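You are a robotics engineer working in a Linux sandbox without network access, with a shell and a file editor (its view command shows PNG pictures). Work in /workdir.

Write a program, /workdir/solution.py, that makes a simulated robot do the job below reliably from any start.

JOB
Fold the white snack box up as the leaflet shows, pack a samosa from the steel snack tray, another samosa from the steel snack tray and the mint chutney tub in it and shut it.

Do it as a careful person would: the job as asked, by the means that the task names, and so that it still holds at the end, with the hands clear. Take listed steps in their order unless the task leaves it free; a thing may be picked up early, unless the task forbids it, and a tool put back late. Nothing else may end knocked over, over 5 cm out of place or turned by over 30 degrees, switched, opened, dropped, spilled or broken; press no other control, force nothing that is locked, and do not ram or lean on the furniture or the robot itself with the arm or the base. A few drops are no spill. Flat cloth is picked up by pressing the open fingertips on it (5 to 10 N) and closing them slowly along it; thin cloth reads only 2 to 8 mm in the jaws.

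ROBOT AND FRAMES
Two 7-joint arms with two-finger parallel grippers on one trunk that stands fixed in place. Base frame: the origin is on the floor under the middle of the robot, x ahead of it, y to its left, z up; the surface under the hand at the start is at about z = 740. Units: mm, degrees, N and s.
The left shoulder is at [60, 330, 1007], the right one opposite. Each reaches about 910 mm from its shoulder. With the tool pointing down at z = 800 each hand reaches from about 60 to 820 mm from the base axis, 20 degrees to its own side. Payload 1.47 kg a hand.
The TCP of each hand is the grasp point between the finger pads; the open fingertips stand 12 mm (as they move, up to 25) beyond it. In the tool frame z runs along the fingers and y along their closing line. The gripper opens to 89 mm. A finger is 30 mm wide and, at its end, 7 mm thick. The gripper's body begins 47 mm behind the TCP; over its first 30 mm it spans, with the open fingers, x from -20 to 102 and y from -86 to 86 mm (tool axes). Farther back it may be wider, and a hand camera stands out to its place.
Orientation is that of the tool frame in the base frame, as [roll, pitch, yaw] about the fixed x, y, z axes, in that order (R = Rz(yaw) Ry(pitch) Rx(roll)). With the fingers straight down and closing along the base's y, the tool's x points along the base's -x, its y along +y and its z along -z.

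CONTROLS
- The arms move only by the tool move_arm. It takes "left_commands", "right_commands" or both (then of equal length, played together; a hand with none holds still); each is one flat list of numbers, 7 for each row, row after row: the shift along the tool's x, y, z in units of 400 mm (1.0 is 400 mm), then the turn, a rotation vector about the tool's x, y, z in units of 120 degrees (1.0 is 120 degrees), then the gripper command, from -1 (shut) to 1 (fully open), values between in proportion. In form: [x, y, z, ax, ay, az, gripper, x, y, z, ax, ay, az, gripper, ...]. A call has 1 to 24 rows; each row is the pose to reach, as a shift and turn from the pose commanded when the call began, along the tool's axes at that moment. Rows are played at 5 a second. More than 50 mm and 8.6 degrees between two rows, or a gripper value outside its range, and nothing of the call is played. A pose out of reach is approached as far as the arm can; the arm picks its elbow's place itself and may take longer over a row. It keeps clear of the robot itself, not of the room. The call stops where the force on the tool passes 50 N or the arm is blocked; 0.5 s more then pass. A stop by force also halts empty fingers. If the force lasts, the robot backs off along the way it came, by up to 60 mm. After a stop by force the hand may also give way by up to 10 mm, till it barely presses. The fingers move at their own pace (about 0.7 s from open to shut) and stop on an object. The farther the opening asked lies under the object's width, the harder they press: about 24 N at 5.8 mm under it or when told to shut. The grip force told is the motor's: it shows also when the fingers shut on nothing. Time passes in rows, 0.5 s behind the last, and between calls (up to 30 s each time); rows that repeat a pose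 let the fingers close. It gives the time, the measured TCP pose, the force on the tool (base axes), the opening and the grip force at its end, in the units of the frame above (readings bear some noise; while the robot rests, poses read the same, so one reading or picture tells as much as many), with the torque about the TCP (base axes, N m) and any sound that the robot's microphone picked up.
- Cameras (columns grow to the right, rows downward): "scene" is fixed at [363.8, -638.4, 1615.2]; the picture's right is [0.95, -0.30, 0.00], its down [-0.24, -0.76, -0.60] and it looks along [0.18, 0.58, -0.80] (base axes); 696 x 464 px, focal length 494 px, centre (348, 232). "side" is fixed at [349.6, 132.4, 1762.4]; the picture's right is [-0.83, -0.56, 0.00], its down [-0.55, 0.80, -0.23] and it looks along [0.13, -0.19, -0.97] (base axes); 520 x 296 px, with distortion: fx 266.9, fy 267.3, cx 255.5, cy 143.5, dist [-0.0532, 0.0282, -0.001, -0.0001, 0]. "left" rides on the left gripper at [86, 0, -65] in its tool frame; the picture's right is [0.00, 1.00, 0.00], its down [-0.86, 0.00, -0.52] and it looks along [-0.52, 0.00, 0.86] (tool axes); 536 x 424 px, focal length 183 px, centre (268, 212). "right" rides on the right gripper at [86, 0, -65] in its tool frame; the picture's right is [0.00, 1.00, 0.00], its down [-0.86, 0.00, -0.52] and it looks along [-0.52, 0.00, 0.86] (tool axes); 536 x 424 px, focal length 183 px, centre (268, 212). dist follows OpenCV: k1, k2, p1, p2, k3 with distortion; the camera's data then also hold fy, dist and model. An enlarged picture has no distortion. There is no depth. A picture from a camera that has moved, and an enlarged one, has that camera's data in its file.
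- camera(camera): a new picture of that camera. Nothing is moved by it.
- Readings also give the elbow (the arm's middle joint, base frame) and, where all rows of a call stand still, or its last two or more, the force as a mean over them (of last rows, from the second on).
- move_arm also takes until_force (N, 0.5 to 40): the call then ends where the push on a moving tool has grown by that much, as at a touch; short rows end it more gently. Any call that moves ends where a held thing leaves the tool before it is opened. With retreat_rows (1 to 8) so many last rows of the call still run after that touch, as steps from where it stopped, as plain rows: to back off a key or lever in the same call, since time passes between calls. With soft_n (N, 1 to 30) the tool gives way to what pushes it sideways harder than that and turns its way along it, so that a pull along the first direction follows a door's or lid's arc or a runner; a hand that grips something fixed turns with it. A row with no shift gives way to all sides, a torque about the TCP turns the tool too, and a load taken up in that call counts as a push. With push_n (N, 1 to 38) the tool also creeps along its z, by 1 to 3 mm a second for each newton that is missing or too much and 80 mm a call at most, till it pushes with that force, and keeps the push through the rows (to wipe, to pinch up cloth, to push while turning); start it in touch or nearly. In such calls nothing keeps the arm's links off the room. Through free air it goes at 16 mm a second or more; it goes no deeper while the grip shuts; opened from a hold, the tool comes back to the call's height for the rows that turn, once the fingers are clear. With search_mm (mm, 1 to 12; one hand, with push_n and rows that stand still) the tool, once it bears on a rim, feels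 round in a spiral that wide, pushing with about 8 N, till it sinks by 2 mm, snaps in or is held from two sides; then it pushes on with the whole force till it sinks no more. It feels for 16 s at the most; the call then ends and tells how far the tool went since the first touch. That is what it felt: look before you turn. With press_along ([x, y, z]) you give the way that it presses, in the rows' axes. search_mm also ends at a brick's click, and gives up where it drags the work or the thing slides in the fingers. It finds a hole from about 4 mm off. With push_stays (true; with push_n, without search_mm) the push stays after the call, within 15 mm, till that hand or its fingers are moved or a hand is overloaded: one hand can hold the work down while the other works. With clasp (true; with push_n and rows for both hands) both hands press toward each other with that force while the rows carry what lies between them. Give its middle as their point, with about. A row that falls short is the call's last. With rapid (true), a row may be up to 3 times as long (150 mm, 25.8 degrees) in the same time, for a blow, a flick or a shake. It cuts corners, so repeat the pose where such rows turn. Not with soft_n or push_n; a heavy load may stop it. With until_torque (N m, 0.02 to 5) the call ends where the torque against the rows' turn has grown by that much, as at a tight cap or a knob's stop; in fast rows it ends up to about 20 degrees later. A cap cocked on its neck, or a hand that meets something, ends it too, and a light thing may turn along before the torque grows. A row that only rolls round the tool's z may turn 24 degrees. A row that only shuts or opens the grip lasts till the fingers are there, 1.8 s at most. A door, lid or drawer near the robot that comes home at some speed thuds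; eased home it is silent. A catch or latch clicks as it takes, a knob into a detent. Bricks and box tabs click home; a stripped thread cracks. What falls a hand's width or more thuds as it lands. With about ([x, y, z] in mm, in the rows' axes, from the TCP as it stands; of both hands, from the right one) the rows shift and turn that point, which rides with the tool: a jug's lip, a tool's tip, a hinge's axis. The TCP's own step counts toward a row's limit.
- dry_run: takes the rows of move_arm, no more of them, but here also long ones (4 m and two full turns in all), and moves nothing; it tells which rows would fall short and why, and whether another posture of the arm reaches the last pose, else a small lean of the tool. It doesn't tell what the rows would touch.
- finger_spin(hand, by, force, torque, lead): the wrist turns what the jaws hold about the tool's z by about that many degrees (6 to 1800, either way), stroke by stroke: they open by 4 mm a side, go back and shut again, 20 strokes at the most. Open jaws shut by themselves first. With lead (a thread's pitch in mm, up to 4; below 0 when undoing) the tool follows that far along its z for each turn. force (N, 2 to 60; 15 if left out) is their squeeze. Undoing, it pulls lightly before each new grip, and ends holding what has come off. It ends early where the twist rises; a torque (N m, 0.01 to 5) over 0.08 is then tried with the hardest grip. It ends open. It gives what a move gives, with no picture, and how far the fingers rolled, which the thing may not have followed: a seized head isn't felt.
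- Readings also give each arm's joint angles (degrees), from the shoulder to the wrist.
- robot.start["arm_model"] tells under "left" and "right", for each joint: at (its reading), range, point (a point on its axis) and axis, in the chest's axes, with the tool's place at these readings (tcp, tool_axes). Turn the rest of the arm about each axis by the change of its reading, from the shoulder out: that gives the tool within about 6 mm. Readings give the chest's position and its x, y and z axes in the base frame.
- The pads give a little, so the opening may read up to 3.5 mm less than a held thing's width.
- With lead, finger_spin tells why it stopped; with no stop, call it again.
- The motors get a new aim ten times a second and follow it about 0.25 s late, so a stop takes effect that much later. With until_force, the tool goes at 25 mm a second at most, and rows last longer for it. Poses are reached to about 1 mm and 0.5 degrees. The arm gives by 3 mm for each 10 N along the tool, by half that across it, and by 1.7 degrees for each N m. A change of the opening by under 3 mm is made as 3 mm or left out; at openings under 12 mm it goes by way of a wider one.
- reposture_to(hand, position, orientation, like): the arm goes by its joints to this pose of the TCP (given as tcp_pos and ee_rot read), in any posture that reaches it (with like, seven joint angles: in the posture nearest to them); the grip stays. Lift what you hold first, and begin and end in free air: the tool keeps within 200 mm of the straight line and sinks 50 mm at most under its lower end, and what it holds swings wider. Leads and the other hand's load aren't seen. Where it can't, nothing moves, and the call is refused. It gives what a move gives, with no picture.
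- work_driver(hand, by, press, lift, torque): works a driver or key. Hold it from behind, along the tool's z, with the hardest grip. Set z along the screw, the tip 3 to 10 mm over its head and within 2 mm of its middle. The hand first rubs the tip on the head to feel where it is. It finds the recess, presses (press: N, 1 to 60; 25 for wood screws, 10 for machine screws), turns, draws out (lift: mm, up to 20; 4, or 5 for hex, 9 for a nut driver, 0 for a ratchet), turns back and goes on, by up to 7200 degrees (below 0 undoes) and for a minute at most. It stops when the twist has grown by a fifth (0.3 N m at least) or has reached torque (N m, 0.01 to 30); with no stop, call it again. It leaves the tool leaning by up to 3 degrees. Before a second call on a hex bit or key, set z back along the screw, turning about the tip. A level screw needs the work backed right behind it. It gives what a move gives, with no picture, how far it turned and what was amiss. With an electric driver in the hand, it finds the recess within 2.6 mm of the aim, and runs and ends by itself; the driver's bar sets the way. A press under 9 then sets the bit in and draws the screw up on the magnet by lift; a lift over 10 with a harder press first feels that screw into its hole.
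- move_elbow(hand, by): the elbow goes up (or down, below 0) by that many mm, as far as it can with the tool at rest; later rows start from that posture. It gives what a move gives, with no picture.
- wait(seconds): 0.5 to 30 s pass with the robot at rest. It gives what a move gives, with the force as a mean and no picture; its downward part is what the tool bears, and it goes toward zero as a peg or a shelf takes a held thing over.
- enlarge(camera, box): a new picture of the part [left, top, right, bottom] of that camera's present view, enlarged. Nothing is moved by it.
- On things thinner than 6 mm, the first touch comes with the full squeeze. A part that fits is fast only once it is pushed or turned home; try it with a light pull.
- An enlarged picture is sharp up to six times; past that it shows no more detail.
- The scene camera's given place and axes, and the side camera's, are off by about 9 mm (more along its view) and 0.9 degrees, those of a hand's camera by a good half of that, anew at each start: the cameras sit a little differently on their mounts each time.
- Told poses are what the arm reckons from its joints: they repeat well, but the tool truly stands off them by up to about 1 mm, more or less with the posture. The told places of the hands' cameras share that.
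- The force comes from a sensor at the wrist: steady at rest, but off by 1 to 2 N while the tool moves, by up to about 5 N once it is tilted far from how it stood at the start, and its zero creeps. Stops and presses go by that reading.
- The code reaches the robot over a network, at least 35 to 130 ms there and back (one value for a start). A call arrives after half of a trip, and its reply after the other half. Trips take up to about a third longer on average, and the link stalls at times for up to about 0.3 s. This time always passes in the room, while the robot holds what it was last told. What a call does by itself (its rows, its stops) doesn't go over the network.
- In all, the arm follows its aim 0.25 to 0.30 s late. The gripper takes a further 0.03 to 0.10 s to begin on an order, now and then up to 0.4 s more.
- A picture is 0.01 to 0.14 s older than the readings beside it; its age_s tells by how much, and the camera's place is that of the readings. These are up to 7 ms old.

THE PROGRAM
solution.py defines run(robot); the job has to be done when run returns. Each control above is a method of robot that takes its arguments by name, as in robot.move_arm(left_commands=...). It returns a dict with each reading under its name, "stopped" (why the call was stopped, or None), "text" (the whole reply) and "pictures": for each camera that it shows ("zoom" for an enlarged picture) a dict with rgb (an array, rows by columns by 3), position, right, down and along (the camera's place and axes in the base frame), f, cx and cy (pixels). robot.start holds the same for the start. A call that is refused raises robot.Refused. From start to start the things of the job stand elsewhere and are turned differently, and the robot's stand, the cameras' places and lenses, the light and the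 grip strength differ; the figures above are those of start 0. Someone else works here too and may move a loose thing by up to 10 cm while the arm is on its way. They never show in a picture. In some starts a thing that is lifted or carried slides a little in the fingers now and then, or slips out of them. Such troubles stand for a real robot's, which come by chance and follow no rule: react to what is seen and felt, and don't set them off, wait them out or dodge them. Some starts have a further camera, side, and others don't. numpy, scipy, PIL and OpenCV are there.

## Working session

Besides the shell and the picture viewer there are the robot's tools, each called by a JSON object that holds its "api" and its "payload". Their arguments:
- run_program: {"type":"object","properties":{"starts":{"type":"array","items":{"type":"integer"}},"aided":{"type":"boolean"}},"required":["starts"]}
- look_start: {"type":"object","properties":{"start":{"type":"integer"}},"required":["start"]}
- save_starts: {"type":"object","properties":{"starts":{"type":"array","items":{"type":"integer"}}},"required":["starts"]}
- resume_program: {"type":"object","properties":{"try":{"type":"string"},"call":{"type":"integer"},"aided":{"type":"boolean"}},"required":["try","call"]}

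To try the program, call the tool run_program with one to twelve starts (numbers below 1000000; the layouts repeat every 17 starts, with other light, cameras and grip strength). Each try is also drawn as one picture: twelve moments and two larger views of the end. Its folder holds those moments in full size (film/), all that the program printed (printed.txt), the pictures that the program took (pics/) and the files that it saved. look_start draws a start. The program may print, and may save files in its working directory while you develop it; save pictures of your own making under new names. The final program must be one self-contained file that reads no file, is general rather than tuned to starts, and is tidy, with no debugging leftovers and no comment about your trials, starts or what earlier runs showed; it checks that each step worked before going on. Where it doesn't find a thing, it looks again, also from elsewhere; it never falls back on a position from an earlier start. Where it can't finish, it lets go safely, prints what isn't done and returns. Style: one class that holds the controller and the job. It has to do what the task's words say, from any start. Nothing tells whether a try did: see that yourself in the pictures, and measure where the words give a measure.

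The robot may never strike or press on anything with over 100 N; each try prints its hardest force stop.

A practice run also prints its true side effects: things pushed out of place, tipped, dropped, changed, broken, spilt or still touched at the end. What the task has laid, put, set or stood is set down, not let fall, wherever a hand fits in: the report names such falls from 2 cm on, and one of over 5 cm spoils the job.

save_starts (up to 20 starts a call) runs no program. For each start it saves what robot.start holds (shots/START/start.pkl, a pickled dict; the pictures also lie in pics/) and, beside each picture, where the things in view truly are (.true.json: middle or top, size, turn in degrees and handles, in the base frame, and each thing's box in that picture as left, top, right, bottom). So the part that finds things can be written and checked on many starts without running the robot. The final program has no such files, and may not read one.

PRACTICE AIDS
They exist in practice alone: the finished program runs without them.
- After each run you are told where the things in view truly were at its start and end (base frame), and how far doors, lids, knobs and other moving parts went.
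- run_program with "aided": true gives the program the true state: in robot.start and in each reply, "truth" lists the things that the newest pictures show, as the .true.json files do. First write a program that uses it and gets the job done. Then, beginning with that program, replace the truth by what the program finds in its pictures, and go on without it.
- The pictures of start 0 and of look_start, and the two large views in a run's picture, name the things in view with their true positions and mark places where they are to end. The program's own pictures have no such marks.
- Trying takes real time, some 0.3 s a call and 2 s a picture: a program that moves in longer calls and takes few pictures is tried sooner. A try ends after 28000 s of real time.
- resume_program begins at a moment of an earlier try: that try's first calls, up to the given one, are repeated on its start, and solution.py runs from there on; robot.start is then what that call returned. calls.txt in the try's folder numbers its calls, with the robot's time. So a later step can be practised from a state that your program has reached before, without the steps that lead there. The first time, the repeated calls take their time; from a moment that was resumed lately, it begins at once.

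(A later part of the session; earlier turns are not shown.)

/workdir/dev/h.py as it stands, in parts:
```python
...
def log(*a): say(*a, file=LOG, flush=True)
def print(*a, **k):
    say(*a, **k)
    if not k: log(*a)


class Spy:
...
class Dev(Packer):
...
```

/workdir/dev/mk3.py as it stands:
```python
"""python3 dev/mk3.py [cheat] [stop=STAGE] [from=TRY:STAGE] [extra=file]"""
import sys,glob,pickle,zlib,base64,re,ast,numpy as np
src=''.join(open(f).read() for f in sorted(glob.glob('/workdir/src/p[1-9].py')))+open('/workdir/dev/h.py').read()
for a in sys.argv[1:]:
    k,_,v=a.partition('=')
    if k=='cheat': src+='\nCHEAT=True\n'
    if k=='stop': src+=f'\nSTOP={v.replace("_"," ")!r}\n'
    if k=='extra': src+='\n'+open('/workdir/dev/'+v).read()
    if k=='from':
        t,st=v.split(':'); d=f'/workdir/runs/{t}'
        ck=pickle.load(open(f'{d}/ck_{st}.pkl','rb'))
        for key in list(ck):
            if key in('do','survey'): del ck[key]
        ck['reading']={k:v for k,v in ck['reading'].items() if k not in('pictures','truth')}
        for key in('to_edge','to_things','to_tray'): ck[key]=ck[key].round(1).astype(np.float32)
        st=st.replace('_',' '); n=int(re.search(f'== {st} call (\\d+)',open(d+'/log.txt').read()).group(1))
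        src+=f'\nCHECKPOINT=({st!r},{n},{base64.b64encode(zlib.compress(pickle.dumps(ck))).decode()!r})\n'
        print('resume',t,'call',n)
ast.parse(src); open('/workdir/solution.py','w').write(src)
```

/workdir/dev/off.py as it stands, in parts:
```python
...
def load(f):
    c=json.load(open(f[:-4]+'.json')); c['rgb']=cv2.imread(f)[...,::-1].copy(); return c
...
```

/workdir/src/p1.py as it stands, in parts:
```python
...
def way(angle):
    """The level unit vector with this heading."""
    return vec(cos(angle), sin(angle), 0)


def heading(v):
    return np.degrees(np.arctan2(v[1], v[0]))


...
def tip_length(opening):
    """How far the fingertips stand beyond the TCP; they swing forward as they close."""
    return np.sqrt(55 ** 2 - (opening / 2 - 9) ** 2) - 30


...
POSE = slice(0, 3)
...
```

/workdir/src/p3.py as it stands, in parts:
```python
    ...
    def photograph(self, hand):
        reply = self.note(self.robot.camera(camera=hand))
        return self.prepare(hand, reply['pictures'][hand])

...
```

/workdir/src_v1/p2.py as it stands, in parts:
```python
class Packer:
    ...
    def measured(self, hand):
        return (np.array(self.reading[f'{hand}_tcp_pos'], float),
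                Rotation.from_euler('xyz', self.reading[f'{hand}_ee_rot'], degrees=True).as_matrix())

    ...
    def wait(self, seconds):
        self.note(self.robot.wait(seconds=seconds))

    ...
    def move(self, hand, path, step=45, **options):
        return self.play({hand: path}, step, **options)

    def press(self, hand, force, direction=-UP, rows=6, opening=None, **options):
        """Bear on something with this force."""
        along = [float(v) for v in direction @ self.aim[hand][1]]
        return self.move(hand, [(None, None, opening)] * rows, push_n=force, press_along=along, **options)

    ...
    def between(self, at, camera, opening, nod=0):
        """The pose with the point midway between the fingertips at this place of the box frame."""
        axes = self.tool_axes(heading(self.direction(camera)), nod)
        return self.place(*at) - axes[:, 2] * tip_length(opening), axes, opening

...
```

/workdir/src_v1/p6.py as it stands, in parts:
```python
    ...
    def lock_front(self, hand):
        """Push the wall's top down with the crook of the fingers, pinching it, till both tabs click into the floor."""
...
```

{"api": "run_program", "payload": {"starts": [106,112], "aided": true}}

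```text
start 106: the program ran to its end; ended at 370 s after 175 calls; force stops 0; side effects: snack box is still touched; picture: runs/076_start106/film.png
truly, at the start (base frame, mm): white snack box middle [408.0, -214.0, 741.0], turned -175.0 degrees; samosa middle [552.0, 200.0, 754.0], turned 127.0 degrees; white snack box inside top [408.0, -216.0, 742.0], turned -175.0 degrees; samosa middle [632.0, 175.0, 754.0], turned 77.0 degrees; mint chutney tub middle [472.0, 237.0, 756.0], turned 69.0 degrees; white snack box left back ear middle [541.0, -309.0, 741.0], turned to 0.0 degrees (shut 90.0, open 0.0); snack box leaflet middle [717.0, -186.0, 873.0], turned -102.0 degrees; white snack box left side middle [532.0, -203.0, 741.0], turned to 0.0 degrees (shut 90.0, open 0.0); steel snack tray middle [556.0, 205.0, 746.0], turned 69.0 degrees; white snack box left lid wing middle [542.0, -418.0, 741.0], turned to 0.0 degrees (shut 90.0, open 0.0); white snack box back wall middle [418.0, -322.0, 741.0], turned to -0.0 degrees (shut 90.0, open 0.0); white snack box lid middle [428.0, -425.0, 741.0], turned to 0.0 degrees (shut 90.0, open 0.0); white snack box left front ear middle [521.0, -97.0, 741.0], turned to -0.0 degrees (shut 90.0, open 0.0); white snack box front wall middle [398.0, -107.0, 741.0], turned to -0.0 degrees (shut 90.0, open 0.0); white snack box lid flap middle [438.0, -525.0, 741.0], turned to -0.0 degrees (shut 90.0, open 0.0); white snack box right back ear middle [295.0, -332.0, 741.0], turned to 0.0 degrees (shut 90.0, open 0.0)
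truly, at the end (base frame, mm): white snack box middle [412.0, -180.0, 741.0], turned -178.0 degrees; samosa middle [552.0, 200.0, 754.0], turned 127.0 degrees; white snack box inside top [412.0, -182.0, 742.0], turned -178.0 degrees; samosa middle [632.0, 175.0, 754.0], turned 77.0 degrees; mint chutney tub middle [472.0, 237.0, 756.0], turned 69.0 degrees; white snack box back wall middle [415.0, -288.0, 741.0], turned to 0.2 degrees (shut 90.0, open 0.0); white snack box wall top middle [409.0, -103.0, 797.0], turned to 91.4 degrees (shut 90.0, open 0.0); white snack box left back ear middle [481.0, -256.0, 769.0], turned to 88.4 degrees (shut 90.0, open 0.0); white snack box right back ear middle [348.0, -261.0, 768.0], turned to 88.2 degrees (shut 90.0, open 0.0); white snack box inner wall middle [409.0, -106.0, 769.0], turned to 87.9 degrees (shut 90.0, open 0.0); white snack box front wall middle [409.0, -101.0, 769.0], turned to 89.5 degrees (shut 90.0, open 0.0); white snack box right front ear middle [342.0, -106.0, 769.0], turned to 89.6 degrees (shut 90.0, open 0.0); white snack box left side middle [508.0, -177.0, 769.0], turned to 89.7 degrees (shut 90.0, open 0.0); white snack box right side middle [316.0, -184.0, 769.0], turned to 90.3 degrees (shut 90.0, open 0.0); white snack box left front ear middle [476.0, -101.0, 769.0], turned to 89.6 degrees (shut 90.0, open 0.0); white snack box lid middle [419.0, -392.0, 741.0], turned to -0.2 degrees (shut 90.0, open 0.0)
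truly, parts that move: white snack box left back ear turns from 90 (shut) to 0 (open) degrees: 0 at the start, -42.3 to 153.7 on the way, 88.4 at the end; white snack box left side turns from 90 (shut) to 0 (open) degrees: 0 at the start, 0 to 153.6 on the way, 89.7 at the end; white snack box left lid wing turns from 90 (shut) to 0 (open) degrees: 0 at the start, 0 to 0.1 on the way, 0.1 at the end; white snack box back wall turns from 90 (shut) to 0 (open) degrees: -0 at the start, -0 to 0.2 on the way, 0.2 at the end; white snack box lid turns from 90 (shut) to 0 (open) degrees: 0 at the start, -0.2 to 0 on the way, -0.2 at the end; white snack box left front ear turns from 90 (shut) to 0 (open) degrees: -0 at the start, -42.4 to 153.8 on the way, 89.6 at the end; white snack box front wall turns from 90 (shut) to 0 (open) degrees: -0 at the start, -0.1 to 90.5 on the way, 89.5 at the end; white snack box lid flap turns from 90 (shut) to 0 (open) degrees: -0 at the start, -0 to 0.1 on the way, 0.1 at the end

start 112: the program ran to its end; ended at 83 s after 41 calls; force stops 0; side effects: snack box is still touched; picture: runs/076_start112/film.png
truly, at the start (base frame, mm): white snack box middle [452.0, -56.0, 741.0], turned 152.0 degrees; samosa middle [493.0, 303.0, 754.0], turned -126.0 degrees; white snack box inside top [451.0, -57.0, 742.0], turned 152.0 degrees; samosa middle [556.0, 248.0, 754.0], turned -76.0 degrees; mint chutney tub middle [616.0, 183.0, 756.0], turned -134.0 degrees; white snack box front wall middle [503.0, 39.0, 741.0], turned to -0.0 degrees (shut 90.0, open 0.0); white snack box back wall middle [400.0, -151.0, 741.0], turned to -0.0 degrees (shut 90.0, open 0.0); white snack box left side middle [561.0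, -115.0, 741.0], turned to -0.0 degrees (shut 90.0, open 0.0); white snack box right side middle [343.0, 3.0, 741.0], turned to -0.0 degrees (shut 90.0, open 0.0); white snack box wall top middle [518.0, 66.0, 741.0], turned to 0.0 degrees (shut 90.0, open 0.0); white snack box left front ear middle [611.0, -21.0, 741.0], turned to -0.0 degrees (shut 90.0, open 0.0); white snack box left back ear middle [510.0, -209.0, 741.0], turned to 0.0 degrees (shut 90.0, open 0.0); white snack box inner wall middle [532.0, 92.0, 741.0], turned to 0.0 degrees (shut 90.0, open 0.0); white snack box right front ear middle [394.0, 97.0, 741.0], turned to -0.0 degrees (shut 90.0, open 0.0); white snack box right back ear middle [292.0, -91.0, 741.0], turned to 0.0 degrees (shut 90.0, open 0.0); steel snack tray middle [551.0, 245.0, 746.0], turned -134.0 degrees
truly, at the end (base frame, mm): white snack box middle [481.0, -92.0, 741.0], turned 165.0 degrees; samosa middle [493.0, 303.0, 754.0], turned -126.0 degrees; white snack box inside top [481.0, -93.0, 742.0], turned 165.0 degrees; mint chutney tub middle [616.0, 183.0, 756.0], turned -134.0 degrees; white snack box front wall middle [509.0, 12.0, 741.0], turned to 0.0 degrees (shut 90.0, open 0.0); white snack box wall top middle [517.0, 42.0, 741.0], turned to 0.5 degrees (shut 90.0, open 0.0); white snack box inner wall middle [524.0, 70.0, 741.0], turned to -0.0 degrees (shut 90.0, open 0.0); white snack box left front ear middle [628.0, -21.0, 741.0], turned to 0.0 degrees (shut 90.0, open 0.0); white snack box left side middle [601.0, -124.0, 741.0], turned to 0.0 degrees (shut 90.0, open 0.0); white snack box right front ear middle [389.0, 43.0, 741.0], turned to 0.0 degrees (shut 90.0, open 0.0); white snack box right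 side middle [361.0, -60.0, 741.0], turned to 0.0 degrees (shut 90.0, open 0.0); white snack box back wall middle [453.0, -196.0, 741.0], turned to 0.0 degrees (shut 90.0, open 0.0); white snack box right back ear middle [334.0, -163.0, 741.0], turned to 0.0 degrees (shut 90.0, open 0.0); white snack box left back ear middle [573.0, -227.0, 741.0], turned to 0.0 degrees (shut 90.0, open 0.0); white snack box right lid wing middle [315.0, -271.0, 741.0], turned to 0.2 degrees (shut 90.0, open 0.0); white snack box lid middle [427.0, -296.0, 741.0], turned to -0.0 degrees (shut 90.0, open 0.0)
truly, parts that move: white snack box front wall turns from 90 (shut) to 0 (open) degrees: -0 at the start, -0 to -0 on the way, 0 at the end; white snack box back wall turns from 90 (shut) to 0 (open) degrees: -0 at the start, -0 to -0 on the way, 0 at the end; white snack box left side turns from 90 (shut) to 0 (open) degrees: -0 at the start, -0 to -0 on the way, 0 at the end; white snack box right side turns from 90 (shut) to 0 (open) degrees: -0 at the start, -0 to -0 on the way, 0 at the end; white snack box wall top turns from 90 (shut) to 0 (open) degrees: 0 at the start, 0 to 0.5 on the way, 0.5 at the end; white snack box left front ear turns from 90 (shut) to 0 (open) degrees: -0 at the start, -0 to -0 on the way, 0 at the end; white snack box left back ear turns from 90 (shut) to 0 (open) degrees: 0 at the start, 0 to 0 on the way, 0 at the end; white snack box inner wall turns from 90 (shut) to 0 (open) degrees: 0 at the start, 0 to 0 on the way, -0 at the end
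sides: the right arm fell short of its pose; trying again
Stopped: the right arm fell short of its pose. Not done: sides, back ears, front ears, front wall, flap, far wing, near wing, back wall, packing, lid.
The hands could not be taken clear: the right arm fell short of its pose.
END 82.6 ||  @481,-92,165
```

```bash
cd /workdir; cat runs/076_start112/log.txt; tail -9 runs/076_start112/trace.txt | cut -c1-520; echo; cat runs/076_start106/log.txt | cut -c1-160; grep -n "roll_front\|lock_front" runs/076_start106/trace.txt | cut -d' ' -f1-3,5- | sed 's/|| .* front:/front:/; s/NS.*@/@/' | cut -c1-230
```

```text
== sides call 17 t 26 ||  @452,-56,152
  #21 37s  [-0.   0.6 -0.4]
  move by [ 32. -32.  16.] [ 22.  22.  21.  16.  63.  63.  14. 118.  58. 101.]
  #31 64s  [0.8 0.1 0.2]
  #36 75s  [0.1 0.5 0.2] NS:0(+0) NBE:0(-0) NFE:0(+2)
sides: the right arm fell short of its pose; trying again
Stopped: the right arm fell short of its pose. Not done: sides, back ears, front ears, front wall, flap, far wing, near wing, back wall, packing, lid.
The hands could not be taken clear: the right arm fell short of its pose.
END 82.6 ||  @481,-92,165
33 71s get_ready move_arm | l [  0.1 -54.7   5.1] F[-0.2  0.5  0.8] w45.5/0 j[-16. 106.] ||  @480,-91,165
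34 73s get_ready>press move_arm | l [ -2.1 -54.4   2.1] F[ 1.9  0.2 23.6] w48.1/6 j[-16. 106.] ||  @481,-92,165
35 75s fold>inspect>hover>settle move_arm | l [ -2.1 -54.4   2.1] F[ 1.8  0.2 23.7] w48.1/6 j[-16. 106.] | r [  0.9  99.8 137.2] F[ 0.2  0.1 -0.1] w88.4/0 j[ 14. 124.] ||  @481,-92,165
36 0s fold>inspect>photograph camera
37 79s fold>pry>travel move_arm | l [ -1.7 -54.8   2.1] F[ 2.   0.  23.3] w48.1/6 j[-16. 106.] | r [138.6  22.8 105.1] F[ 0.1  0.2 -0.8] w28.4/0 j[20. 61.] ||  @481,-92,165 !! right hand out of reach, approached as far as the arm can: row 11 (row 11: the arm would meet the other arm; short by 5.0 mm and 2.0 degrees)
38 80s withdraw move_arm | l [ -1.7 -54.8   2.1] F[ 2.   0.2 23.5] w48.1/5 j[-16. 106.] | r [137.9  23.4 108.8] F[ 0.2 -0.  -0.7] w28.4/0 j[20. 61.] ||  @481,-92,165
39 81s withdraw>rise>settle move_arm | l [ -1.7 -54.8   2.1] F[ 1.8  0.1 23.8] w48.1/6 j[-16. 106.] | r [138.5  23.7 117.9] F[ 0.1 -0.1 -0.5] w28.4/0 j[20. 62.] ||  @481,-92,165 !! right hand out of reach, approached as far as the arm can: row 1 (row 1: the arm would meet the other arm; short by 19.0 mm and 0.0 degrees)
40 82s withdraw move_arm | l [ -1.7 -54.8   2.1] F[ 2.1  0.  23.6] w48.1/6 j[-16. 106.] | r [138.6  23.6 119.2] F[ 0.2  0.1 -0.8] w28.4/0 j[20. 62.] ||  @481,-92,165
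41 83s withdraw>rise>settle move_arm | l [ -1.7 -54.8   2.1] F[ 2.1  0.4 23.1] w48.1/6 j[-16. 106.] | r [138.6  23.6 119.2] F[ 0.1  0.1 -0.7] w28.4/0 j[20. 62.] ||  @481,-92,165 !! right hand out of reach, approached as far as the arm can: row 1 (row 1: the arm would meet the other arm; short by 45.0 mm and 0.0 degrees)

== sides call 17 t 26 ||  @408,-214,185
  #21 39s  [-0.8  0.5  0.2]
  move by [ 0. 32. -4.] [14. 21. 26. 26. 19. 19. 17. 63. 44. 71.]
  #32 65s  [-0.2  0.9 -0.4]
  #37 77s  [ 0.7 -1.3 -0.5] NS:0(+0) NBE:0(+0) NFE:0(+0)
  #52 115s  [ 0.6 -1.8 -0.3] NS:90(+0) NBE:-26(-0) NFE:-26(+5)
  #54 118s  [ 0.8 -2.1 -0.4] NFE:-26(+5) FS:0(-0) FBE:0(-0) FFE:0(+0)
  #84 180s  [ 1.1 -1.1 -0.3] FS:91(+1) FBE:-19(-0) FFE:-19(+1)
== back ears call 84 t 180 || NS:90 NBE:-25 NFE:-25 FS:91 FBE:-19 FFE:-19 @412,-182,182
  #86 183s  [ 1.  -1.3 -0.2] NFE:-25(+4) FBE:-19(-0)
  #94 202s  [ 0.6 -1.  -0.1] NFE:-25(+5) FBE:89(+1)
  #96 204s  [ 0.3 -1.2 -0.1] NBE:-25(-0) NFE:-25(+5)
  #104 223s  [ 0.9 -0.8 -0.2] NBE:88(+0) NFE:-25(+5)
== front ears call 104 t 223 || NS:91 NBE:88 NFE:-25 FS:89 FBE:89 FFE:-19 @412,-182,182
  #109 230s  [ 0.3 -1.  -0. ] NFE:-25(+4)
  #114 240s  [-1.3  0.7  0. ] NFE:-25(+11) FFE:-19(+0)
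  #122 259s  [-1.1  0.8  0. ] NFE:-25(+11) FFE:90(+2)
  #124 262s  [-1.1  0.6  0. ] NFE:-25(+2)
  #132 280s  [-1.   0.5  0. ] NFE:89(+6)
  #134 283s  [-1.1  0.5  0. ] NFE:89(+7)
  #150 324s  [-0.6 -1.4 -0.1] front:40(-1) inn:46(+1) NFE:89(+6)
151:151 328s roll_front>travel | l [  -0.7 -178.9   67.8] F[0.3 0.7 0.1] w39.6/0 j[ 5. 13.] | r [-2.7 54.7  1.2] F[ 0.4  1.5 23.8] w48.4/7 j[ 17. 106.] || front:40 top:1 inn:46 @411,-180,182
152:152 330s roll_front | l [  -0.1 -145.7   67.7] F[ 0.1 -0.3  0. ] w39.6/0 j[ 6. 18.] | r [-2.7 54.6  1.2] F[ 0.5  1.5 23.8] w48.4/6 j[ 17. 106.] || front:46 top:2 inn:50 @411,-180,182
153:153 334s roll_front | l [  -1.  -109.9   70.8] F[ 0.8 -0.1  0.7] w34.8/0 j[ 6. 24.] | r [-2.7 54.6  1.2] F[ 0.5  1.5 23.9] w48.4/6 j[ 17. 106.] || front:63 top:5 inn:62 @411,-180,182
154:154 336s roll_front | l [ -0.7 -88.8  59.8] F[ 0.3 -0.5  1.5] w43.2/0 j[ 6. 26.] | r [-2.7 54.6  1.2] F[ 0.5  1.4 24.2] w48.4/6 j[ 17. 106.] || front:78 top:8 inn:78 @411,-180,182
155:155 339s roll_front | l [ -1.  -73.5  53. ] F[ 0.6 -0.1  2.2] w34.8/1 j[ 6. 28.] | r [-2.7 54.6  1.2] F[ 0.5  1.2 24. ] w48.4/6 j[ 17. 106.] || front:87 top:10 inn:88 @411,-180,182
156:156 340s roll_front | l [ -1.  -63.9  46.3] F[ 0.3 -0.7  1.5] w38.0/0 j[ 6. 28.] | r [-2.7 54.6  1.2] F[ 0.4  1.3 24.1] w48.4/6 j[ 17. 106.] || front:90 top:10 inn:94 @411,-180,182
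157:157 342s roll_front | l [ -0.9 -65.6  37.6] F[1.1 0.5 1.8] w35.2/1 j[ 4. 31.] | r [-2.7 54.6  1.2] F[ 0.8  1.2 24. ] w48.4/6 j[ 17. 106.] || front:90 top:10 inn:110 @411,-180,182
158:158 343s roll_front | l [ -1.  -68.   32.8] F[-0.4  0.6  1.4] w26.8/1 j[-1. 40.] | r [-2.9 54.6  1.2] F[ 0.9  1.7 24.5] w48.4/7 j[ 17. 106.] || front:90 top:9 inn:126 @411,-180,182
159:159 344s roll_front | l [ -1.1 -70.8  29.9] F[0.1 0.2 2.8] w20.4/1 j[-4. 46.] | r [-2.9 54.6  1.2] F[ 1.2  1.6 24.7] w48.4/6 j[ 17. 106.] || front:90 top:9 inn:139 @411,-180,182
160:160 346s roll_front | l [ -0.8 -73.5  27.5] F[0.3 2.3 3. ] w15.2/7 j[-9. 50.] | r [-2.9 54.5  1.2] F[ 1.   1.3 25.1] w48.4/7 j[ 17. 106.] || front:90 top:22 inn:138 @411,-180,182
161:161 347s roll_front | l [ -1.1 -77.9  25.7] F[ 2.4 -2.8  6.7] w6.0/14 j[-9. 50.] | r [-2.9 54.5  1.2] F[ 0.7  1.8 24.5] w48.4/6 j[ 17. 106.] || front:90 top:52 inn:127 @411,-180,182
162:162 350s lock_front | l [ -0.6 -77.4  30.2] F[-0.   2.6 -0.7] w12.8/1 j[-49. 109.] | r [-2.9 54.5  1.2] F[ 1.   1.3 24.4] w48.4/6 j[ 17. 106.] || front:90 top:42 inn:130 @411,-180,182
163:163 351s lock_front | l [ -1.2 -77.4  23.8] F[-0.8  2.2  1.1] w12.8/1 j[-49. 110.] | r [-2.9 54.5  1.1] F[ 1.   1.1 25. ] w48.4/7 j[ 17. 106.] || front:90 top:44 inn:129 @411,-180,182
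164:164 353s lock_front>press | l [ -0.3 -76.8  18. ] F[ 2.7 -0.9  8.6] w12.4/0 j[-48. 110.] | r [-2.8 54.4  1.2] F[ 1.1  1.5 24.7] w48.4/6 j[ 17. 106.] || front:90 top:46 inn:128 @411,-180,182
165:165 355s lock_front>press | l [ -0.  -76.4  17.4] F[ 2.1 -0.6 12.6] w12.4/0 j[-48. 110.] | r [-2.8 54.4  1.2] F[ 1.1  1.7 24.5] w48.4/7 j[ 17. 106.] || front:90 top:50 inn:124 @411,-180,182
166:166 357s lock_front>press | l [ -0.2 -78.3  17.3] F[ 2.7 -2.6 11.6] w6.4/19 j[-48. 109.] | r [-2.8 54.4  1.2] F[ 1.3  1.6 24.8] w48.4/7 j[ 17. 106.] || front:90 top:54 inn:125 @411,-180,182
167:167 359s lock_front>press | l [ -0.3 -78.2  17.2] F[ 4.4 -2.7 18.8] w6.4/20 j[-48. 109.] | r [-2.7 54.5  1.1] F[ 0.6  1.4 23.5] w48.4/7 j[ 17. 106.] || front:90 top:55 inn:124 @411,-180,182
168:168 360s lock_front>press | l [ -0.6 -78.2  17. ] F[ 6.5 -6.8 26.2] w6.4/20 j[-48. 109.] | r [-2.6 54.5  1.1] F[ 0.5  2.  23.3] w48.4/7 j[ 17. 106.] || front:90 top:57 inn:122 @411,-180,182
169:169 362s lock_front>press | l [ -0.3 -75.7  14.7] F[ 6.  -5.3 28.2] w10.8/1 j[-48. 110.] | r [-2.6 54.6  1.1] F[ 0.9  1.9 24.1] w48.4/6 j[ 17. 106.] || front:90 top:72 inn:104 @411,-180,182
170:170 364s lock_front>press | l [ -0.3 -77.9  14.8] F[ 6.2 -8.3 31.5] w6.4/20 j[-47. 108.] | r [-2.6 54.7  1.1] F[ 1.   2.6 24.1] w48.4/7 j[ 17. 106.] || front:90 top:77 inn:104 @411,-180,182
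171:171 367s lock_front>press | l [ -0.8 -76.1  13.5] F[ 5.1 -5.3 28.2] w10.0/1 j[-47. 109.] | r [-2.7 54.7  1.1] F[ 1.1  1.9 23.8] w48.4/6 j[ 17. 106.] || front:90 top:92 inn:88 @412,-180,182 !! heard: click, click
172:172 368s lock_front | l [ -1.1 -77.2  15.1] F[ 1.1 -0.1  9.4] w30.0/0 j[-48. 110.] | r [-2.8 54.7  1.1] F[ 1.2  2.1 24.7] w48.8/7 j[ 17. 106.] || front:90 top:92 inn:88 @412,-180,182
173:173 369s lock_front>rise>settle | l [  1.  -77.3  78.3] F[ 0.2  0.1 -0.4] w30.0/0 j[-51. 105.] | r [-2.8 54.7  1.1] F[ 1.3  2.  24.7] w48.8/7 j[ 17. 106.] || front:90 top:91 inn:88 @412,-180,182
174:174 370s lock_front>rise>settle | l [  0.7 -75.2  91.8] F[ 0.6  0.9 -0.7] w30.0/0 j[-51. 103.] | r [-2.8 54.7  1.1] F[ 1.2  2.  24.3] w48.8/7 j[ 17. 106.] || front:90 top:91 inn:88 @412,-180,182
```

View /workdir/runs/075_start106/film.png

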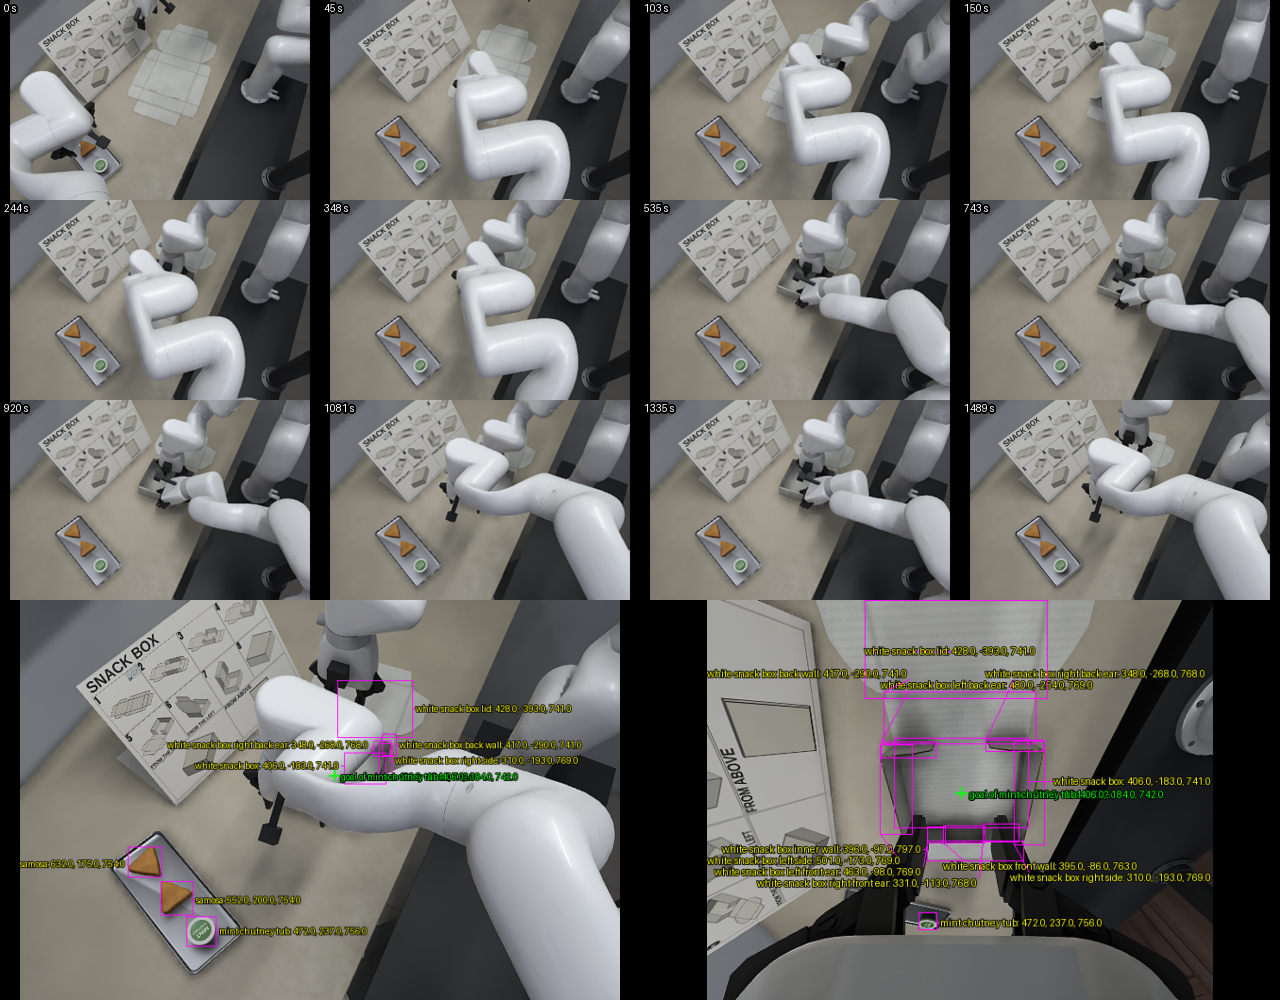

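```bash
cd /workdir; sed -n 135,260p runs/075_start106/calls.txt | awk '{printf "%s:%s%s ", $1,$2,($4=="move_arm"?"":"["$4"]")}'; echo; python3 - <<'E'
import json
a=json.load(open('dev/arm.json'))
print(json.dumps(a)[:1800])
E
```

```text
135:291.3 136:295.1 137:298.6 138:301.8 139:303.4 140:304.4 141:305.5 142:310.7 143:314.3 144:317.7 145:321.3[wait] 146:324.3 147:326.1 148:326.1[camera] 149:330.2 150:332.0 151:335.1 152:337.3 153:340.0 154:341.4 155:342.9 156:344.3 157:345.7 158:347.1 159:348.5 160:351.4 161:352.6 162:354.4 163:356.2 164:358.2 165:360.1 166:361.9 167:363.9 168:365.9 169:367.7 170:369.7 171:371.5 172:373.5 173:374.7 174:376.1 175:377.1 176:380.7 177:380.7[camera] 178:384.7 179:386.5 180:389.5 181:391.7 182:393.9 183:395.9 184:397.9 185:399.8 186:401.2 187:402.7 188:404.1 189:412.0 190:412.8 191:414.0 192:415.2 193:416.2 194:418.0 195:424.6 196:426.4 197:427.8 198:429.0 199:429.8 200:430.9 201:432.3 202:433.5 203:434.3 204:435.3 205:436.5 206:437.6 207:438.8 208:439.9 209:441.1 210:441.9 211:443.0 212:444.1 213:445.2 214:446.3 215:447.5 216:448.6 217:449.7 218:450.9 219:452.0 220:453.1 221:454.2 222:455.4 223:456.5 224:457.6 225:458.8 226:459.9 227:461.0 228:462.2 229:463.2 230:464.4 231:465.5 232:466.7 233:467.8 234:469.0 235:470.1 236:471.2 237:472.4 238:473.6 239:474.7 240:475.9 241:477.0 242:478.2 243:479.3 244:480.4 245:481.5 246:482.7 247:483.8 248:484.9 249:486.1 250:487.3 251:488.5 252:489.7 253:490.8 254:491.9 255:493.1 256:494.2 257:495.4 258:496.6 259:497.7 260:498.9 
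{"left": {"at": [30.84, -21.34, -18.43, 128.63, -6.97, 71.78, -164.22], "range": [[-175.0, 175.0], [-116.0, 118.0], [-175.0, 175.0], [-3.0, 181.0], [-175.0, 175.0], [-95.0, 178.0], [-175.0, 175.0]], "point": [[60.0, 330.0, 0.0], [60.0, 330.0, 0.0], [-31.6, 384.7, 272.9], [16.8, 375.1, 291.0], [355.6, 289.2, 257.4], [355.6, 289.2, 257.4], [428.8, 268.5, 160.4]], "axis": [[0.0, 0.0, -1.0], [0.5126, 0.8586, 0.0], [0.3125, -0.1865, -0.9314], [0.2335, 0.9655, -0.115], [-0.9144, 0.2583, 0.3118], [0.272, 0.9623, 0.0004], [-0.001, -0.0001, 1.0]], "slides": [false, false, false, false, false, false, false], "tcp": [429.0, 268.5, 10.6], "tool_axes": [[-1.0, 0.0001, -0.001], [0.0001, 1.0, 0.0001], [0.001, 0.0001, -1.0]]}, "right": {"at": [-58.26, 36.19, 89.62, 106.86, -37.57, 76.3, -138.29], "range": [[-175.0, 175.0], [-116.0, 118.0], [-175.0, 175.0], [-3.0, 181.0], [-175.0, 175.0], [-95.0, 178.0], [-175.0, 175.0]], "point": [[60.0, -330.0, 0.0], [60.0, -330.0, 0.0], [151.0, -477.1, 236.5], [195.8, -449.7, 236.3], [486.8, -254.4, 214.6], [486.8, -254.4, 214.6], [543.7, -204.2, 117.5]], "axis": [[0.0, 0.0, 1.0], [0.8504, 0.5261, 0.0], [0.3106, -0.5021, 0.8071], [-0.419, 0.6899, 0.5904], [0.7264, 0.6448, -0.2379], [-0.6643, 0.7475, -0.0024], [0.0008, -0.0025, -1.0]], "slides": [false, false, false, false, false, false, false], "tcp": [543.8, -204.6, -32.3], "tool_axes": [[-1.0, 0.0015, -0.0008], [0.0015, 1.0, -0.0025], [0.0008, -0.0025, -1.0]]}}
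```

```bash
cd /workdir; cat > dev/q2.py <<'E'
def setup(robot):
    spy = Spy(robot); b = Dev(spy); spy.owner = b
    b.handedness = 1; b.hands = {'front': 'left', 'lid': 'right'}
    p, R = b.measured('left')
    yaw = heading(-R[:, 0]); tip = p + R[:, 2] * tip_length(0)
    b.state[POSE] = *(tip + 77 * way(yaw + 90))[:2], yaw
    b.aim['left'] = (b.between((0, -77, 24), 180, 0)[0], b.between((0, -77, 24), 180, 0)[1], 0)
    b.aim['right'] = (*b.measured('right'), 46)
    log(b.state[POSE])
    return b
def run(robot):
    b = setup(robot)
    b.wait(0.5)
    b.lock_front('left')
    b.photograph('left')
    log(b.robot.things[0])
    log([ (t['name'], t['centre'], t.get('yaw')) for t in b.robot.things if t['name']=='white snack box'])
E
python3 dev/mk3.py extra=q2.py
```

```text
(no output)
```

{"api": "resume_program", "payload": {"try": "075_start106", "call": 159, "aided": true}}

```text
start 106: the program ran to its end; ended at 378 s after 18 calls; force stops 0; side effects: snack box is still touched; picture: runs/077_start106/film.png
truly, at the start (base frame, mm): white snack box middle [408.0, -214.0, 741.0], turned -175.0 degrees; samosa middle [552.0, 200.0, 754.0], turned 127.0 degrees; white snack box inside top [408.0, -216.0, 742.0], turned -175.0 degrees; samosa middle [632.0, 175.0, 754.0], turned 77.0 degrees; mint chutney tub middle [472.0, 237.0, 756.0], turned 69.0 degrees; white snack box left back ear middle [541.0, -309.0, 741.0], turned to 0.0 degrees (shut 90.0, open 0.0); snack box leaflet middle [717.0, -186.0, 873.0], turned -102.0 degrees; white snack box left side middle [532.0, -203.0, 741.0], turned to 0.0 degrees (shut 90.0, open 0.0); steel snack tray middle [556.0, 205.0, 746.0], turned 69.0 degrees; white snack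 box left lid wing middle [542.0, -418.0, 741.0], turned to 0.0 degrees (shut 90.0, open 0.0); white snack box back wall middle [418.0, -322.0, 741.0], turned to -0.0 degrees (shut 90.0, open 0.0); white snack box lid middle [428.0, -425.0, 741.0], turned to 0.0 degrees (shut 90.0, open 0.0); white snack box left front ear middle [521.0, -97.0, 741.0], turned to -0.0 degrees (shut 90.0, open 0.0); white snack box front wall middle [398.0, -107.0, 741.0], turned to -0.0 degrees (shut 90.0, open 0.0); white snack box lid flap middle [438.0, -525.0, 741.0], turned to -0.0 degrees (shut 90.0, open 0.0); white snack box right back ear middle [295.0, -332.0, 741.0], turned to 0.0 degrees (shut 90.0, open 0.0)
truly, at the end (base frame, mm): white snack box middle [412.0, -180.0, 741.0], turned -178.0 degrees; samosa middle [552.0, 200.0, 754.0], turned 127.0 degrees; white snack box inside top [413.0, -182.0, 742.0], turned -178.0 degrees; samosa middle [632.0, 175.0, 754.0], turned 77.0 degrees; mint chutney tub middle [472.0, 237.0, 756.0], turned 69.0 degrees; white snack box back wall middle [416.0, -288.0, 741.0], turned to 0.2 degrees (shut 90.0, open 0.0); white snack box inner wall middle [410.0, -93.0, 797.0], turned to 75.8 degrees (shut 90.0, open 0.0); white snack box left back ear middle [482.0, -256.0, 769.0], turned to 88.8 degrees (shut 90.0, open 0.0); white snack box right back ear middle [348.0, -260.0, 768.0], turned to 88.6 degrees (shut 90.0, open 0.0); white snack box wall top middle [409.0, -66.0, 788.0], turned to 38.3 degrees (shut 90.0, open 0.0); white snack box front wall middle [410.0, -84.0, 763.0], turned to 51.9 degrees (shut 90.0, open 0.0); white snack box right front ear middle [344.0, -105.0, 769.0], turned to 88.7 degrees (shut 90.0, open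 0.0); white snack box left side middle [509.0, -178.0, 769.0], turned to 89.7 degrees (shut 90.0, open 0.0); white snack box right side middle [317.0, -183.0, 769.0], turned to 90.4 degrees (shut 90.0, open 0.0); white snack box left front ear middle [477.0, -101.0, 769.0], turned to 88.6 degrees (shut 90.0, open 0.0); white snack box lid middle [419.0, -392.0, 741.0], turned to -0.2 degrees (shut 90.0, open 0.0)
truly, parts that move: white snack box left back ear turns from 90 (shut) to 0 (open) degrees: 0 at the start, -48.4 to 154 on the way, 88.8 at the end; white snack box left side turns from 90 (shut) to 0 (open) degrees: 0 at the start, 0 to 155.1 on the way, 89.7 at the end; white snack box left lid wing turns from 90 (shut) to 0 (open) degrees: 0 at the start, 0 to 0.1 on the way, 0.1 at the end; white snack box back wall turns from 90 (shut) to 0 (open) degrees: -0 at the start, -0 to 0.2 on the way, 0.2 at the end; white snack box lid turns from 90 (shut) to 0 (open) degrees: 0 at the start, -0.2 to 0 on the way, -0.2 at the end; white snack box left front ear turns from 90 (shut) to 0 (open) degrees: -0 at the start, -48.5 to 153.8 on the way, 88.6 at the end; white snack box front wall turns from 90 (shut) to 0 (open) degrees: -0 at the start, -0.1 to 90.5 on the way, 51.9 at the end; white snack box lid flap turns from 90 (shut) to 0 (open) degrees: -0 at the start, -0 to 0.1 on the way, 0.1 at the end
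```

```bash
cd /workdir; cat runs/077_start106/log.txt | cut -c1-600; cat runs/077_start106/trace.txt | cut -d' ' -f1-3,5- | sed 's/|| .* front:/front:/; s/NS.*@/@/' | cut -c1-230
```

```text
[ 412.7 -180.2 -178.2]
{'name': 'white snack box', 'centre': [412.0, -180.0, 741.0], 'size': [192.0, 159.0, 2.0], 'yaw': -178.0, 'tilt': 0, 'foot_top_z': [740.0, 742.0]}
[('white snack box', [412.0, -180.0, 741.0], -178.0)]
1 350s wait | l [ -0.  -77.1  25.9] F[ 0.5 -2.5  5.3] w6.0/13 j[-9. 49.] | r [ 0.2 55.1  1.4] F[ 0.2  1.5 23.9] w48.8/6 j[ 17. 106.] || front:90 top:53 inn:126 @412,-180,-178
2 352s lock_front | l [  0.6 -75.4  30. ] F[ 0.4  2.5 -1.1] w12.8/1 j[-50. 109.] | r [ 0.3 55.   1.4] F[ 0.5  1.4 23.4] w48.8/6 j[ 17. 106.] || front:90 top:42 inn:130 @412,-180,-178
3 354s lock_front | l [  0.8 -75.5  23.8] F[0.1 1.7 1.2] w12.8/0 j[-50. 109.] | r [ 0.3 55.   1.4] F[ 0.3  1.1 24.2] w48.8/7 j[ 17. 106.] || front:90 top:43 inn:129 @412,-180,-178
4 355s lock_front>press | l [  0.9 -75.2  18.1] F[ 1.4 -0.3  7.6] w12.4/0 j[-49. 109.] | r [ 0.2 55.   1.4] F[ 0.6  1.2 23.7] w48.8/7 j[ 17. 106.] || front:90 top:46 inn:127 @412,-180,-178
5 357s lock_front>press | l [  1.  -74.9  17.3] F[ 1.3  0.1 10.7] w12.4/1 j[-49. 109.] | r [ 0.3 55.   1.4] F[ 0.3  1.1 23.8] w48.8/7 j[ 17. 106.] || front:90 top:50 inn:123 @412,-180,-178
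6 359s lock_front>press | l [  0.9 -77.4  17.2] F[ 2.5 -1.  11.2] w6.4/20 j[-48. 108.] | r [ 0.3 55.   1.4] F[ 0.8  1.4 24.3] w48.8/6 j[ 17. 106.] || front:90 top:54 inn:125 @412,-180,-178
7 361s lock_front>press | l [  0.8 -77.4  17. ] F[ 3.7 -3.3 20.3] w6.4/20 j[-48. 108.] | r [ 0.4 55.   1.4] F[ 0.3  1.4 23.3] w48.8/6 j[ 17. 106.] || front:90 top:55 inn:124 @412,-180,-178
8 363s lock_front>press | l [  0.5 -77.4  16.8] F[ 5.5 -6.7 25.9] w6.4/20 j[-48. 108.] | r [ 0.5 55.1  1.4] F[ 0.7  1.7 23.9] w48.8/6 j[ 17. 106.] || front:90 top:57 inn:122 @412,-180,-178
9 365s lock_front>press | l [  1.  -74.8  14.9] F[ 5.  -5.6 26.4] w10.8/1 j[-48. 109.] | r [ 0.5 55.1  1.4] F[ 0.3  1.7 23.2] w48.8/7 j[ 17. 106.] || front:90 top:72 inn:105 @412,-180,-178
10 367s lock_front>press | l [  0.8 -76.4  14.5] F[ 6.6 -8.  30.9] w8.0/20 j[-48. 108.] | r [ 0.5 55.2  1.4] F[ 0.6  2.  23.5] w48.8/6 j[ 17. 106.] || front:90 top:73 inn:105 @412,-180,-178
11 369s lock_front>press | l [  0.4 -75.   14.7] F[ 4.  -5.5 27.7] w10.4/2 j[-48. 108.] | r [ 0.4 55.3  1.4] F[ 0.4  2.  23.3] w48.8/6 j[ 17. 106.] || front:90 top:72 inn:106 @412,-180,-178
12 371s lock_front>press | l [  0.8 -76.5  14.4] F[  8.5 -10.7  36.7] w7.6/20 j[-48. 108.] | r [ 0.4 55.4  1.4] F[ 0.1  2.3 22.5] w48.8/6 j[ 17. 106.] || front:90 top:73 inn:105 @412,-180,-178
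13 373s lock_front>press | l [  0.2 -75.   14.3] F[ 4.6 -5.9 29.8] w10.4/2 j[-48. 108.] | r [ 0.4 55.5  1.4] F[ 0.1  2.1 23. ] w48.8/6 j[ 17. 106.] || front:90 top:72 inn:106 @412,-180,-178
14 375s lock_front>press | l [  0.3 -76.1  14.5] F[ 7.4 -9.3 37.8] w7.6/20 j[-48. 108.] | r [ 0.4 55.5  1.4] F[ 0.2  2.6 23.7] w48.8/6 j[ 17. 106.] || front:90 top:73 inn:106 @412,-180,-178
15 376s lock_front | l [ -0.4 -74.9  15.8] F[ 1.1 -2.4 18.7] w29.6/0 j[-49. 109.] | r [ 0.3 55.6  1.3] F[ 0.2  2.2 23.6] w48.8/6 j[ 17. 106.] || front:90 top:72 inn:107 @412,-180,-178
16 377s lock_front>rise>settle | l [  3.1 -76.3  74. ] F[ 0.2  0.2 -0.4] w29.6/0 j[-53. 105.] | r [ 0.3 55.5  1.3] F[ 0.6  2.2 23.7] w48.8/7 j[ 17. 106.] || front:52 top:38 inn:76 @412,-180,-178
17 378s lock_front>rise>settle | l [ -0.3 -75.7  91. ] F[ 0.3  0.7 -0.2] w29.6/0 j[-52. 102.] | r [ 0.3 55.5  1.3] F[ 0.5  2.1 23.8] w48.8/7 j[ 17. 106.] || front:52 top:38 inn:76 @412,-180,-178
18 0s photograph
```

```bash
cd /workdir; cat > dev/q3.py <<'E'
exec(open('/workdir/dev/q2.py').read()) if False else None
E
cat > dev/lk.sh <<'E'
# usage: lk.sh "SEQ" DY
cd /workdir; (cat dev/q2.py; cat <<F
def run(robot):
    b = setup(robot); hand='left'
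    def at(z, opening, nod=-42):
        return b.between((0, -77.3+$2, z), 180, opening, nod)
    b.move(hand, [at(24, 12, 0)] * 3 + [at(30, 12)])
    b.move(hand, [at(23, 12)], 3)
    for force, opening in $1:
        b.press(hand, force, opening=opening, push_stays=True)
        if b.clicks >= 2: break
    print('clicks', b.clicks)
F
) > dev/q3.py; python3 dev/mk3.py extra=q3.py
E
cat > dev/tr.sh <<'E'
cd /workdir; d=$(ls -d runs/* | tail -1); cat $d/trace.txt | cut -d' ' -f1,5- | sed 's/|| .* front:/front:/; s/@.*,[-0-9]*//; s/| r [^|]*j\[[^]]*\]//; s/j\[[^]]*\]//' | cut -c1-200 | tail -n +${1:-3}
E
sh dev/lk.sh "((8,12),(10,7),(16,7),(22,7),(28,7),(33,7),(38,7),(15,0),(30,7),(38,7))" 0
```

```text
(no output)
```

{"api": "resume_program", "payload": {"try": "075_start106", "call": 159, "aided": true}}

```text
start 106: the program ran to its end; ended at 370 s after 12 calls; force stops 0; side effects: snack box is still touched; snack box front is still touched; snack box roll is still touched; picture: runs/078_start106/film.png
truly, at the start (base frame, mm): white snack box middle [408.0, -214.0, 741.0], turned -175.0 degrees; samosa middle [552.0, 200.0, 754.0], turned 127.0 degrees; white snack box inside top [408.0, -216.0, 742.0], turned -175.0 degrees; samosa middle [632.0, 175.0, 754.0], turned 77.0 degrees; mint chutney tub middle [472.0, 237.0, 756.0], turned 69.0 degrees; white snack box left back ear middle [541.0, -309.0, 741.0], turned to 0.0 degrees (shut 90.0, open 0.0); snack box leaflet middle [717.0, -186.0, 873.0], turned -102.0 degrees; white snack box left side middle [532.0, -203.0, 741.0], turned to 0.0 degrees (shut 90.0, open 0.0); steel snack tray middle [556.0, 205.0, 746.0], turned 69.0 degrees; white snack box left lid wing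 middle [542.0, -418.0, 741.0], turned to 0.0 degrees (shut 90.0, open 0.0); white snack box back wall middle [418.0, -322.0, 741.0], turned to -0.0 degrees (shut 90.0, open 0.0); white snack box lid middle [428.0, -425.0, 741.0], turned to 0.0 degrees (shut 90.0, open 0.0); white snack box left front ear middle [521.0, -97.0, 741.0], turned to -0.0 degrees (shut 90.0, open 0.0); white snack box front wall middle [398.0, -107.0, 741.0], turned to -0.0 degrees (shut 90.0, open 0.0); white snack box lid flap middle [438.0, -525.0, 741.0], turned to -0.0 degrees (shut 90.0, open 0.0); white snack box right back ear middle [295.0, -332.0, 741.0], turned to 0.0 degrees (shut 90.0, open 0.0)
truly, at the end (base frame, mm): white snack box middle [412.0, -180.0, 741.0], turned -178.0 degrees; samosa middle [552.0, 200.0, 754.0], turned 127.0 degrees; white snack box inside top [412.0, -181.0, 742.0], turned -178.0 degrees; samosa middle [632.0, 175.0, 754.0], turned 77.0 degrees; mint chutney tub middle [472.0, 237.0, 756.0], turned 69.0 degrees; white snack box inner wall middle [410.0, -106.0, 769.0], turned to 91.5 degrees (shut 90.0, open 0.0); white snack box front wall middle [410.0, -101.0, 769.0], turned to 90.4 degrees (shut 90.0, open 0.0); white snack box wall top middle [410.0, -104.0, 797.0], turned to 87.8 degrees (shut 90.0, open 0.0); white snack box back wall middle [416.0, -288.0, 741.0], turned to 0.2 degrees (shut 90.0, open 0.0); white snack box left back ear middle [481.0, -256.0, 769.0], turned to 88.8 degrees (shut 90.0, open 0.0); white snack box right back ear middle [348.0, -260.0, 768.0], turned to 88.6 degrees (shut 90.0, open 0.0); white snack box left front ear middle [477.0, -101.0, 769.0], turned to 90.5 degrees (shut 90.0, open 0.0); white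 snack box left side middle [508.0, -177.0, 769.0], turned to 89.7 degrees (shut 90.0, open 0.0); white snack box right side middle [317.0, -183.0, 769.0], turned to 90.5 degrees (shut 90.0, open 0.0); white snack box lid middle [419.0, -392.0, 741.0], turned to -0.2 degrees (shut 90.0, open 0.0); white snack box left lid wing middle [533.0, -392.0, 741.0], turned to 0.1 degrees (shut 90.0, open 0.0)
truly, parts that move: white snack box left back ear turns from 90 (shut) to 0 (open) degrees: 0 at the start, 0 to 88.8 on the way, 88.8 at the end; white snack box left side turns from 90 (shut) to 0 (open) degrees: 0 at the start, 0 to 89.8 on the way, 89.7 at the end; white snack box left lid wing turns from 90 (shut) to 0 (open) degrees: 0 at the start, 0 to 0.1 on the way, 0.1 at the end; white snack box back wall turns from 90 (shut) to 0 (open) degrees: -0 at the start, -0 to 0.2 on the way, 0.2 at the end; white snack box lid turns from 90 (shut) to 0 (open) degrees: 0 at the start, -0.2 to 0 on the way, -0.2 at the end; white snack box left front ear turns from 90 (shut) to 0 (open) degrees: -0 at the start, -0 to 90.5 on the way, 90.5 at the end; white snack box front wall turns from 90 (shut) to 0 (open) degrees: -0 at the start, -0 to 90.5 on the way, 90.4 at the end; white snack box lid flap turns from 90 (shut) to 0 (open) degrees: -0 at the start, -0 to -0 on the way, -0 at the end
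clicks 2
```

```bash
sh /workdir/dev/tr.sh
```

```text
3 | l [  0.9 -75.6  18.4] F[ 2.  -0.1  8.1] w12.4/0   || front:90 top:45 inn:128 NS:90 NBE:89 FS:90 FBE:89 FFE:90 
4 | l [  0.9 -76.8  18.2] F[ 2.8 -0.6  9.9] w7.6/7   || front:90 top:52 inn:126 NS:91 NBE:89 FS:90 FBE:89 FFE:90 
5 | l [  0.8 -76.8  18.1] F[ 4.4 -2.6 16.3] w7.2/6   || front:90 top:52 inn:126 NS:91 NBE:89 FS:90 FBE:89 FFE:90 
6 | l [  0.7 -76.8  17.7] F[ 5.5 -4.3 21.2] w7.2/6   || front:90 top:53 inn:125 NS:91 NBE:89 FS:90 FBE:89 FFE:90 
7 | l [  0.6 -77.   16.5] F[ 6.6 -6.  26.6] w7.2/6   || front:90 top:67 inn:112 NS:91 NBE:89 FS:90 FBE:89 FFE:90 
8 | l [  0.2 -77.4  16. ] F[ 0.7 -0.   4.4] w7.2/1   || front:90 top:66 inn:113 NS:91 NBE:89 FS:90 FBE:89 FFE:90  STOP stopped in row 5 (left hand): the held thing left the tool; the commanded pose is
9 | l [ -0.4 -76.6  16.1] F[ 2.3 -3.5 16.8] w8.0/2   || front:90 top:72 inn:106 NS:91 NBE:89 FS:90 FBE:89 FFE:90 
10 | l [  0.1 -75.9  14.7] F[  7.1 -10.   38. ] w8.4/3   || front:90 top:72 inn:106 NS:91 NBE:89 FS:90 FBE:89 FFE:90 
11 | l [ -0.2 -77.4  15. ] F[ 2.1 -3.4 13.5] w6.8/20   || front:90 top:77 inn:103 NS:91 NBE:89 FS:90 FBE:89 FFE:90 
12 | l [ -0.1 -75.9  14.1] F[ 5.  -7.  29.3] w8.8/2   || front:90 top:88 inn:92 NS:90 NBE:89 FS:90 FBE:89 FFE:90  click
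```

```bash
cd /workdir; sh dev/lk.sh "((8,12),(12,0),(28,0),(28,10),(14,0),(30,10),(12,0),(34,10),(10,0),(38,10))" 0
```

```text
(no output)
```

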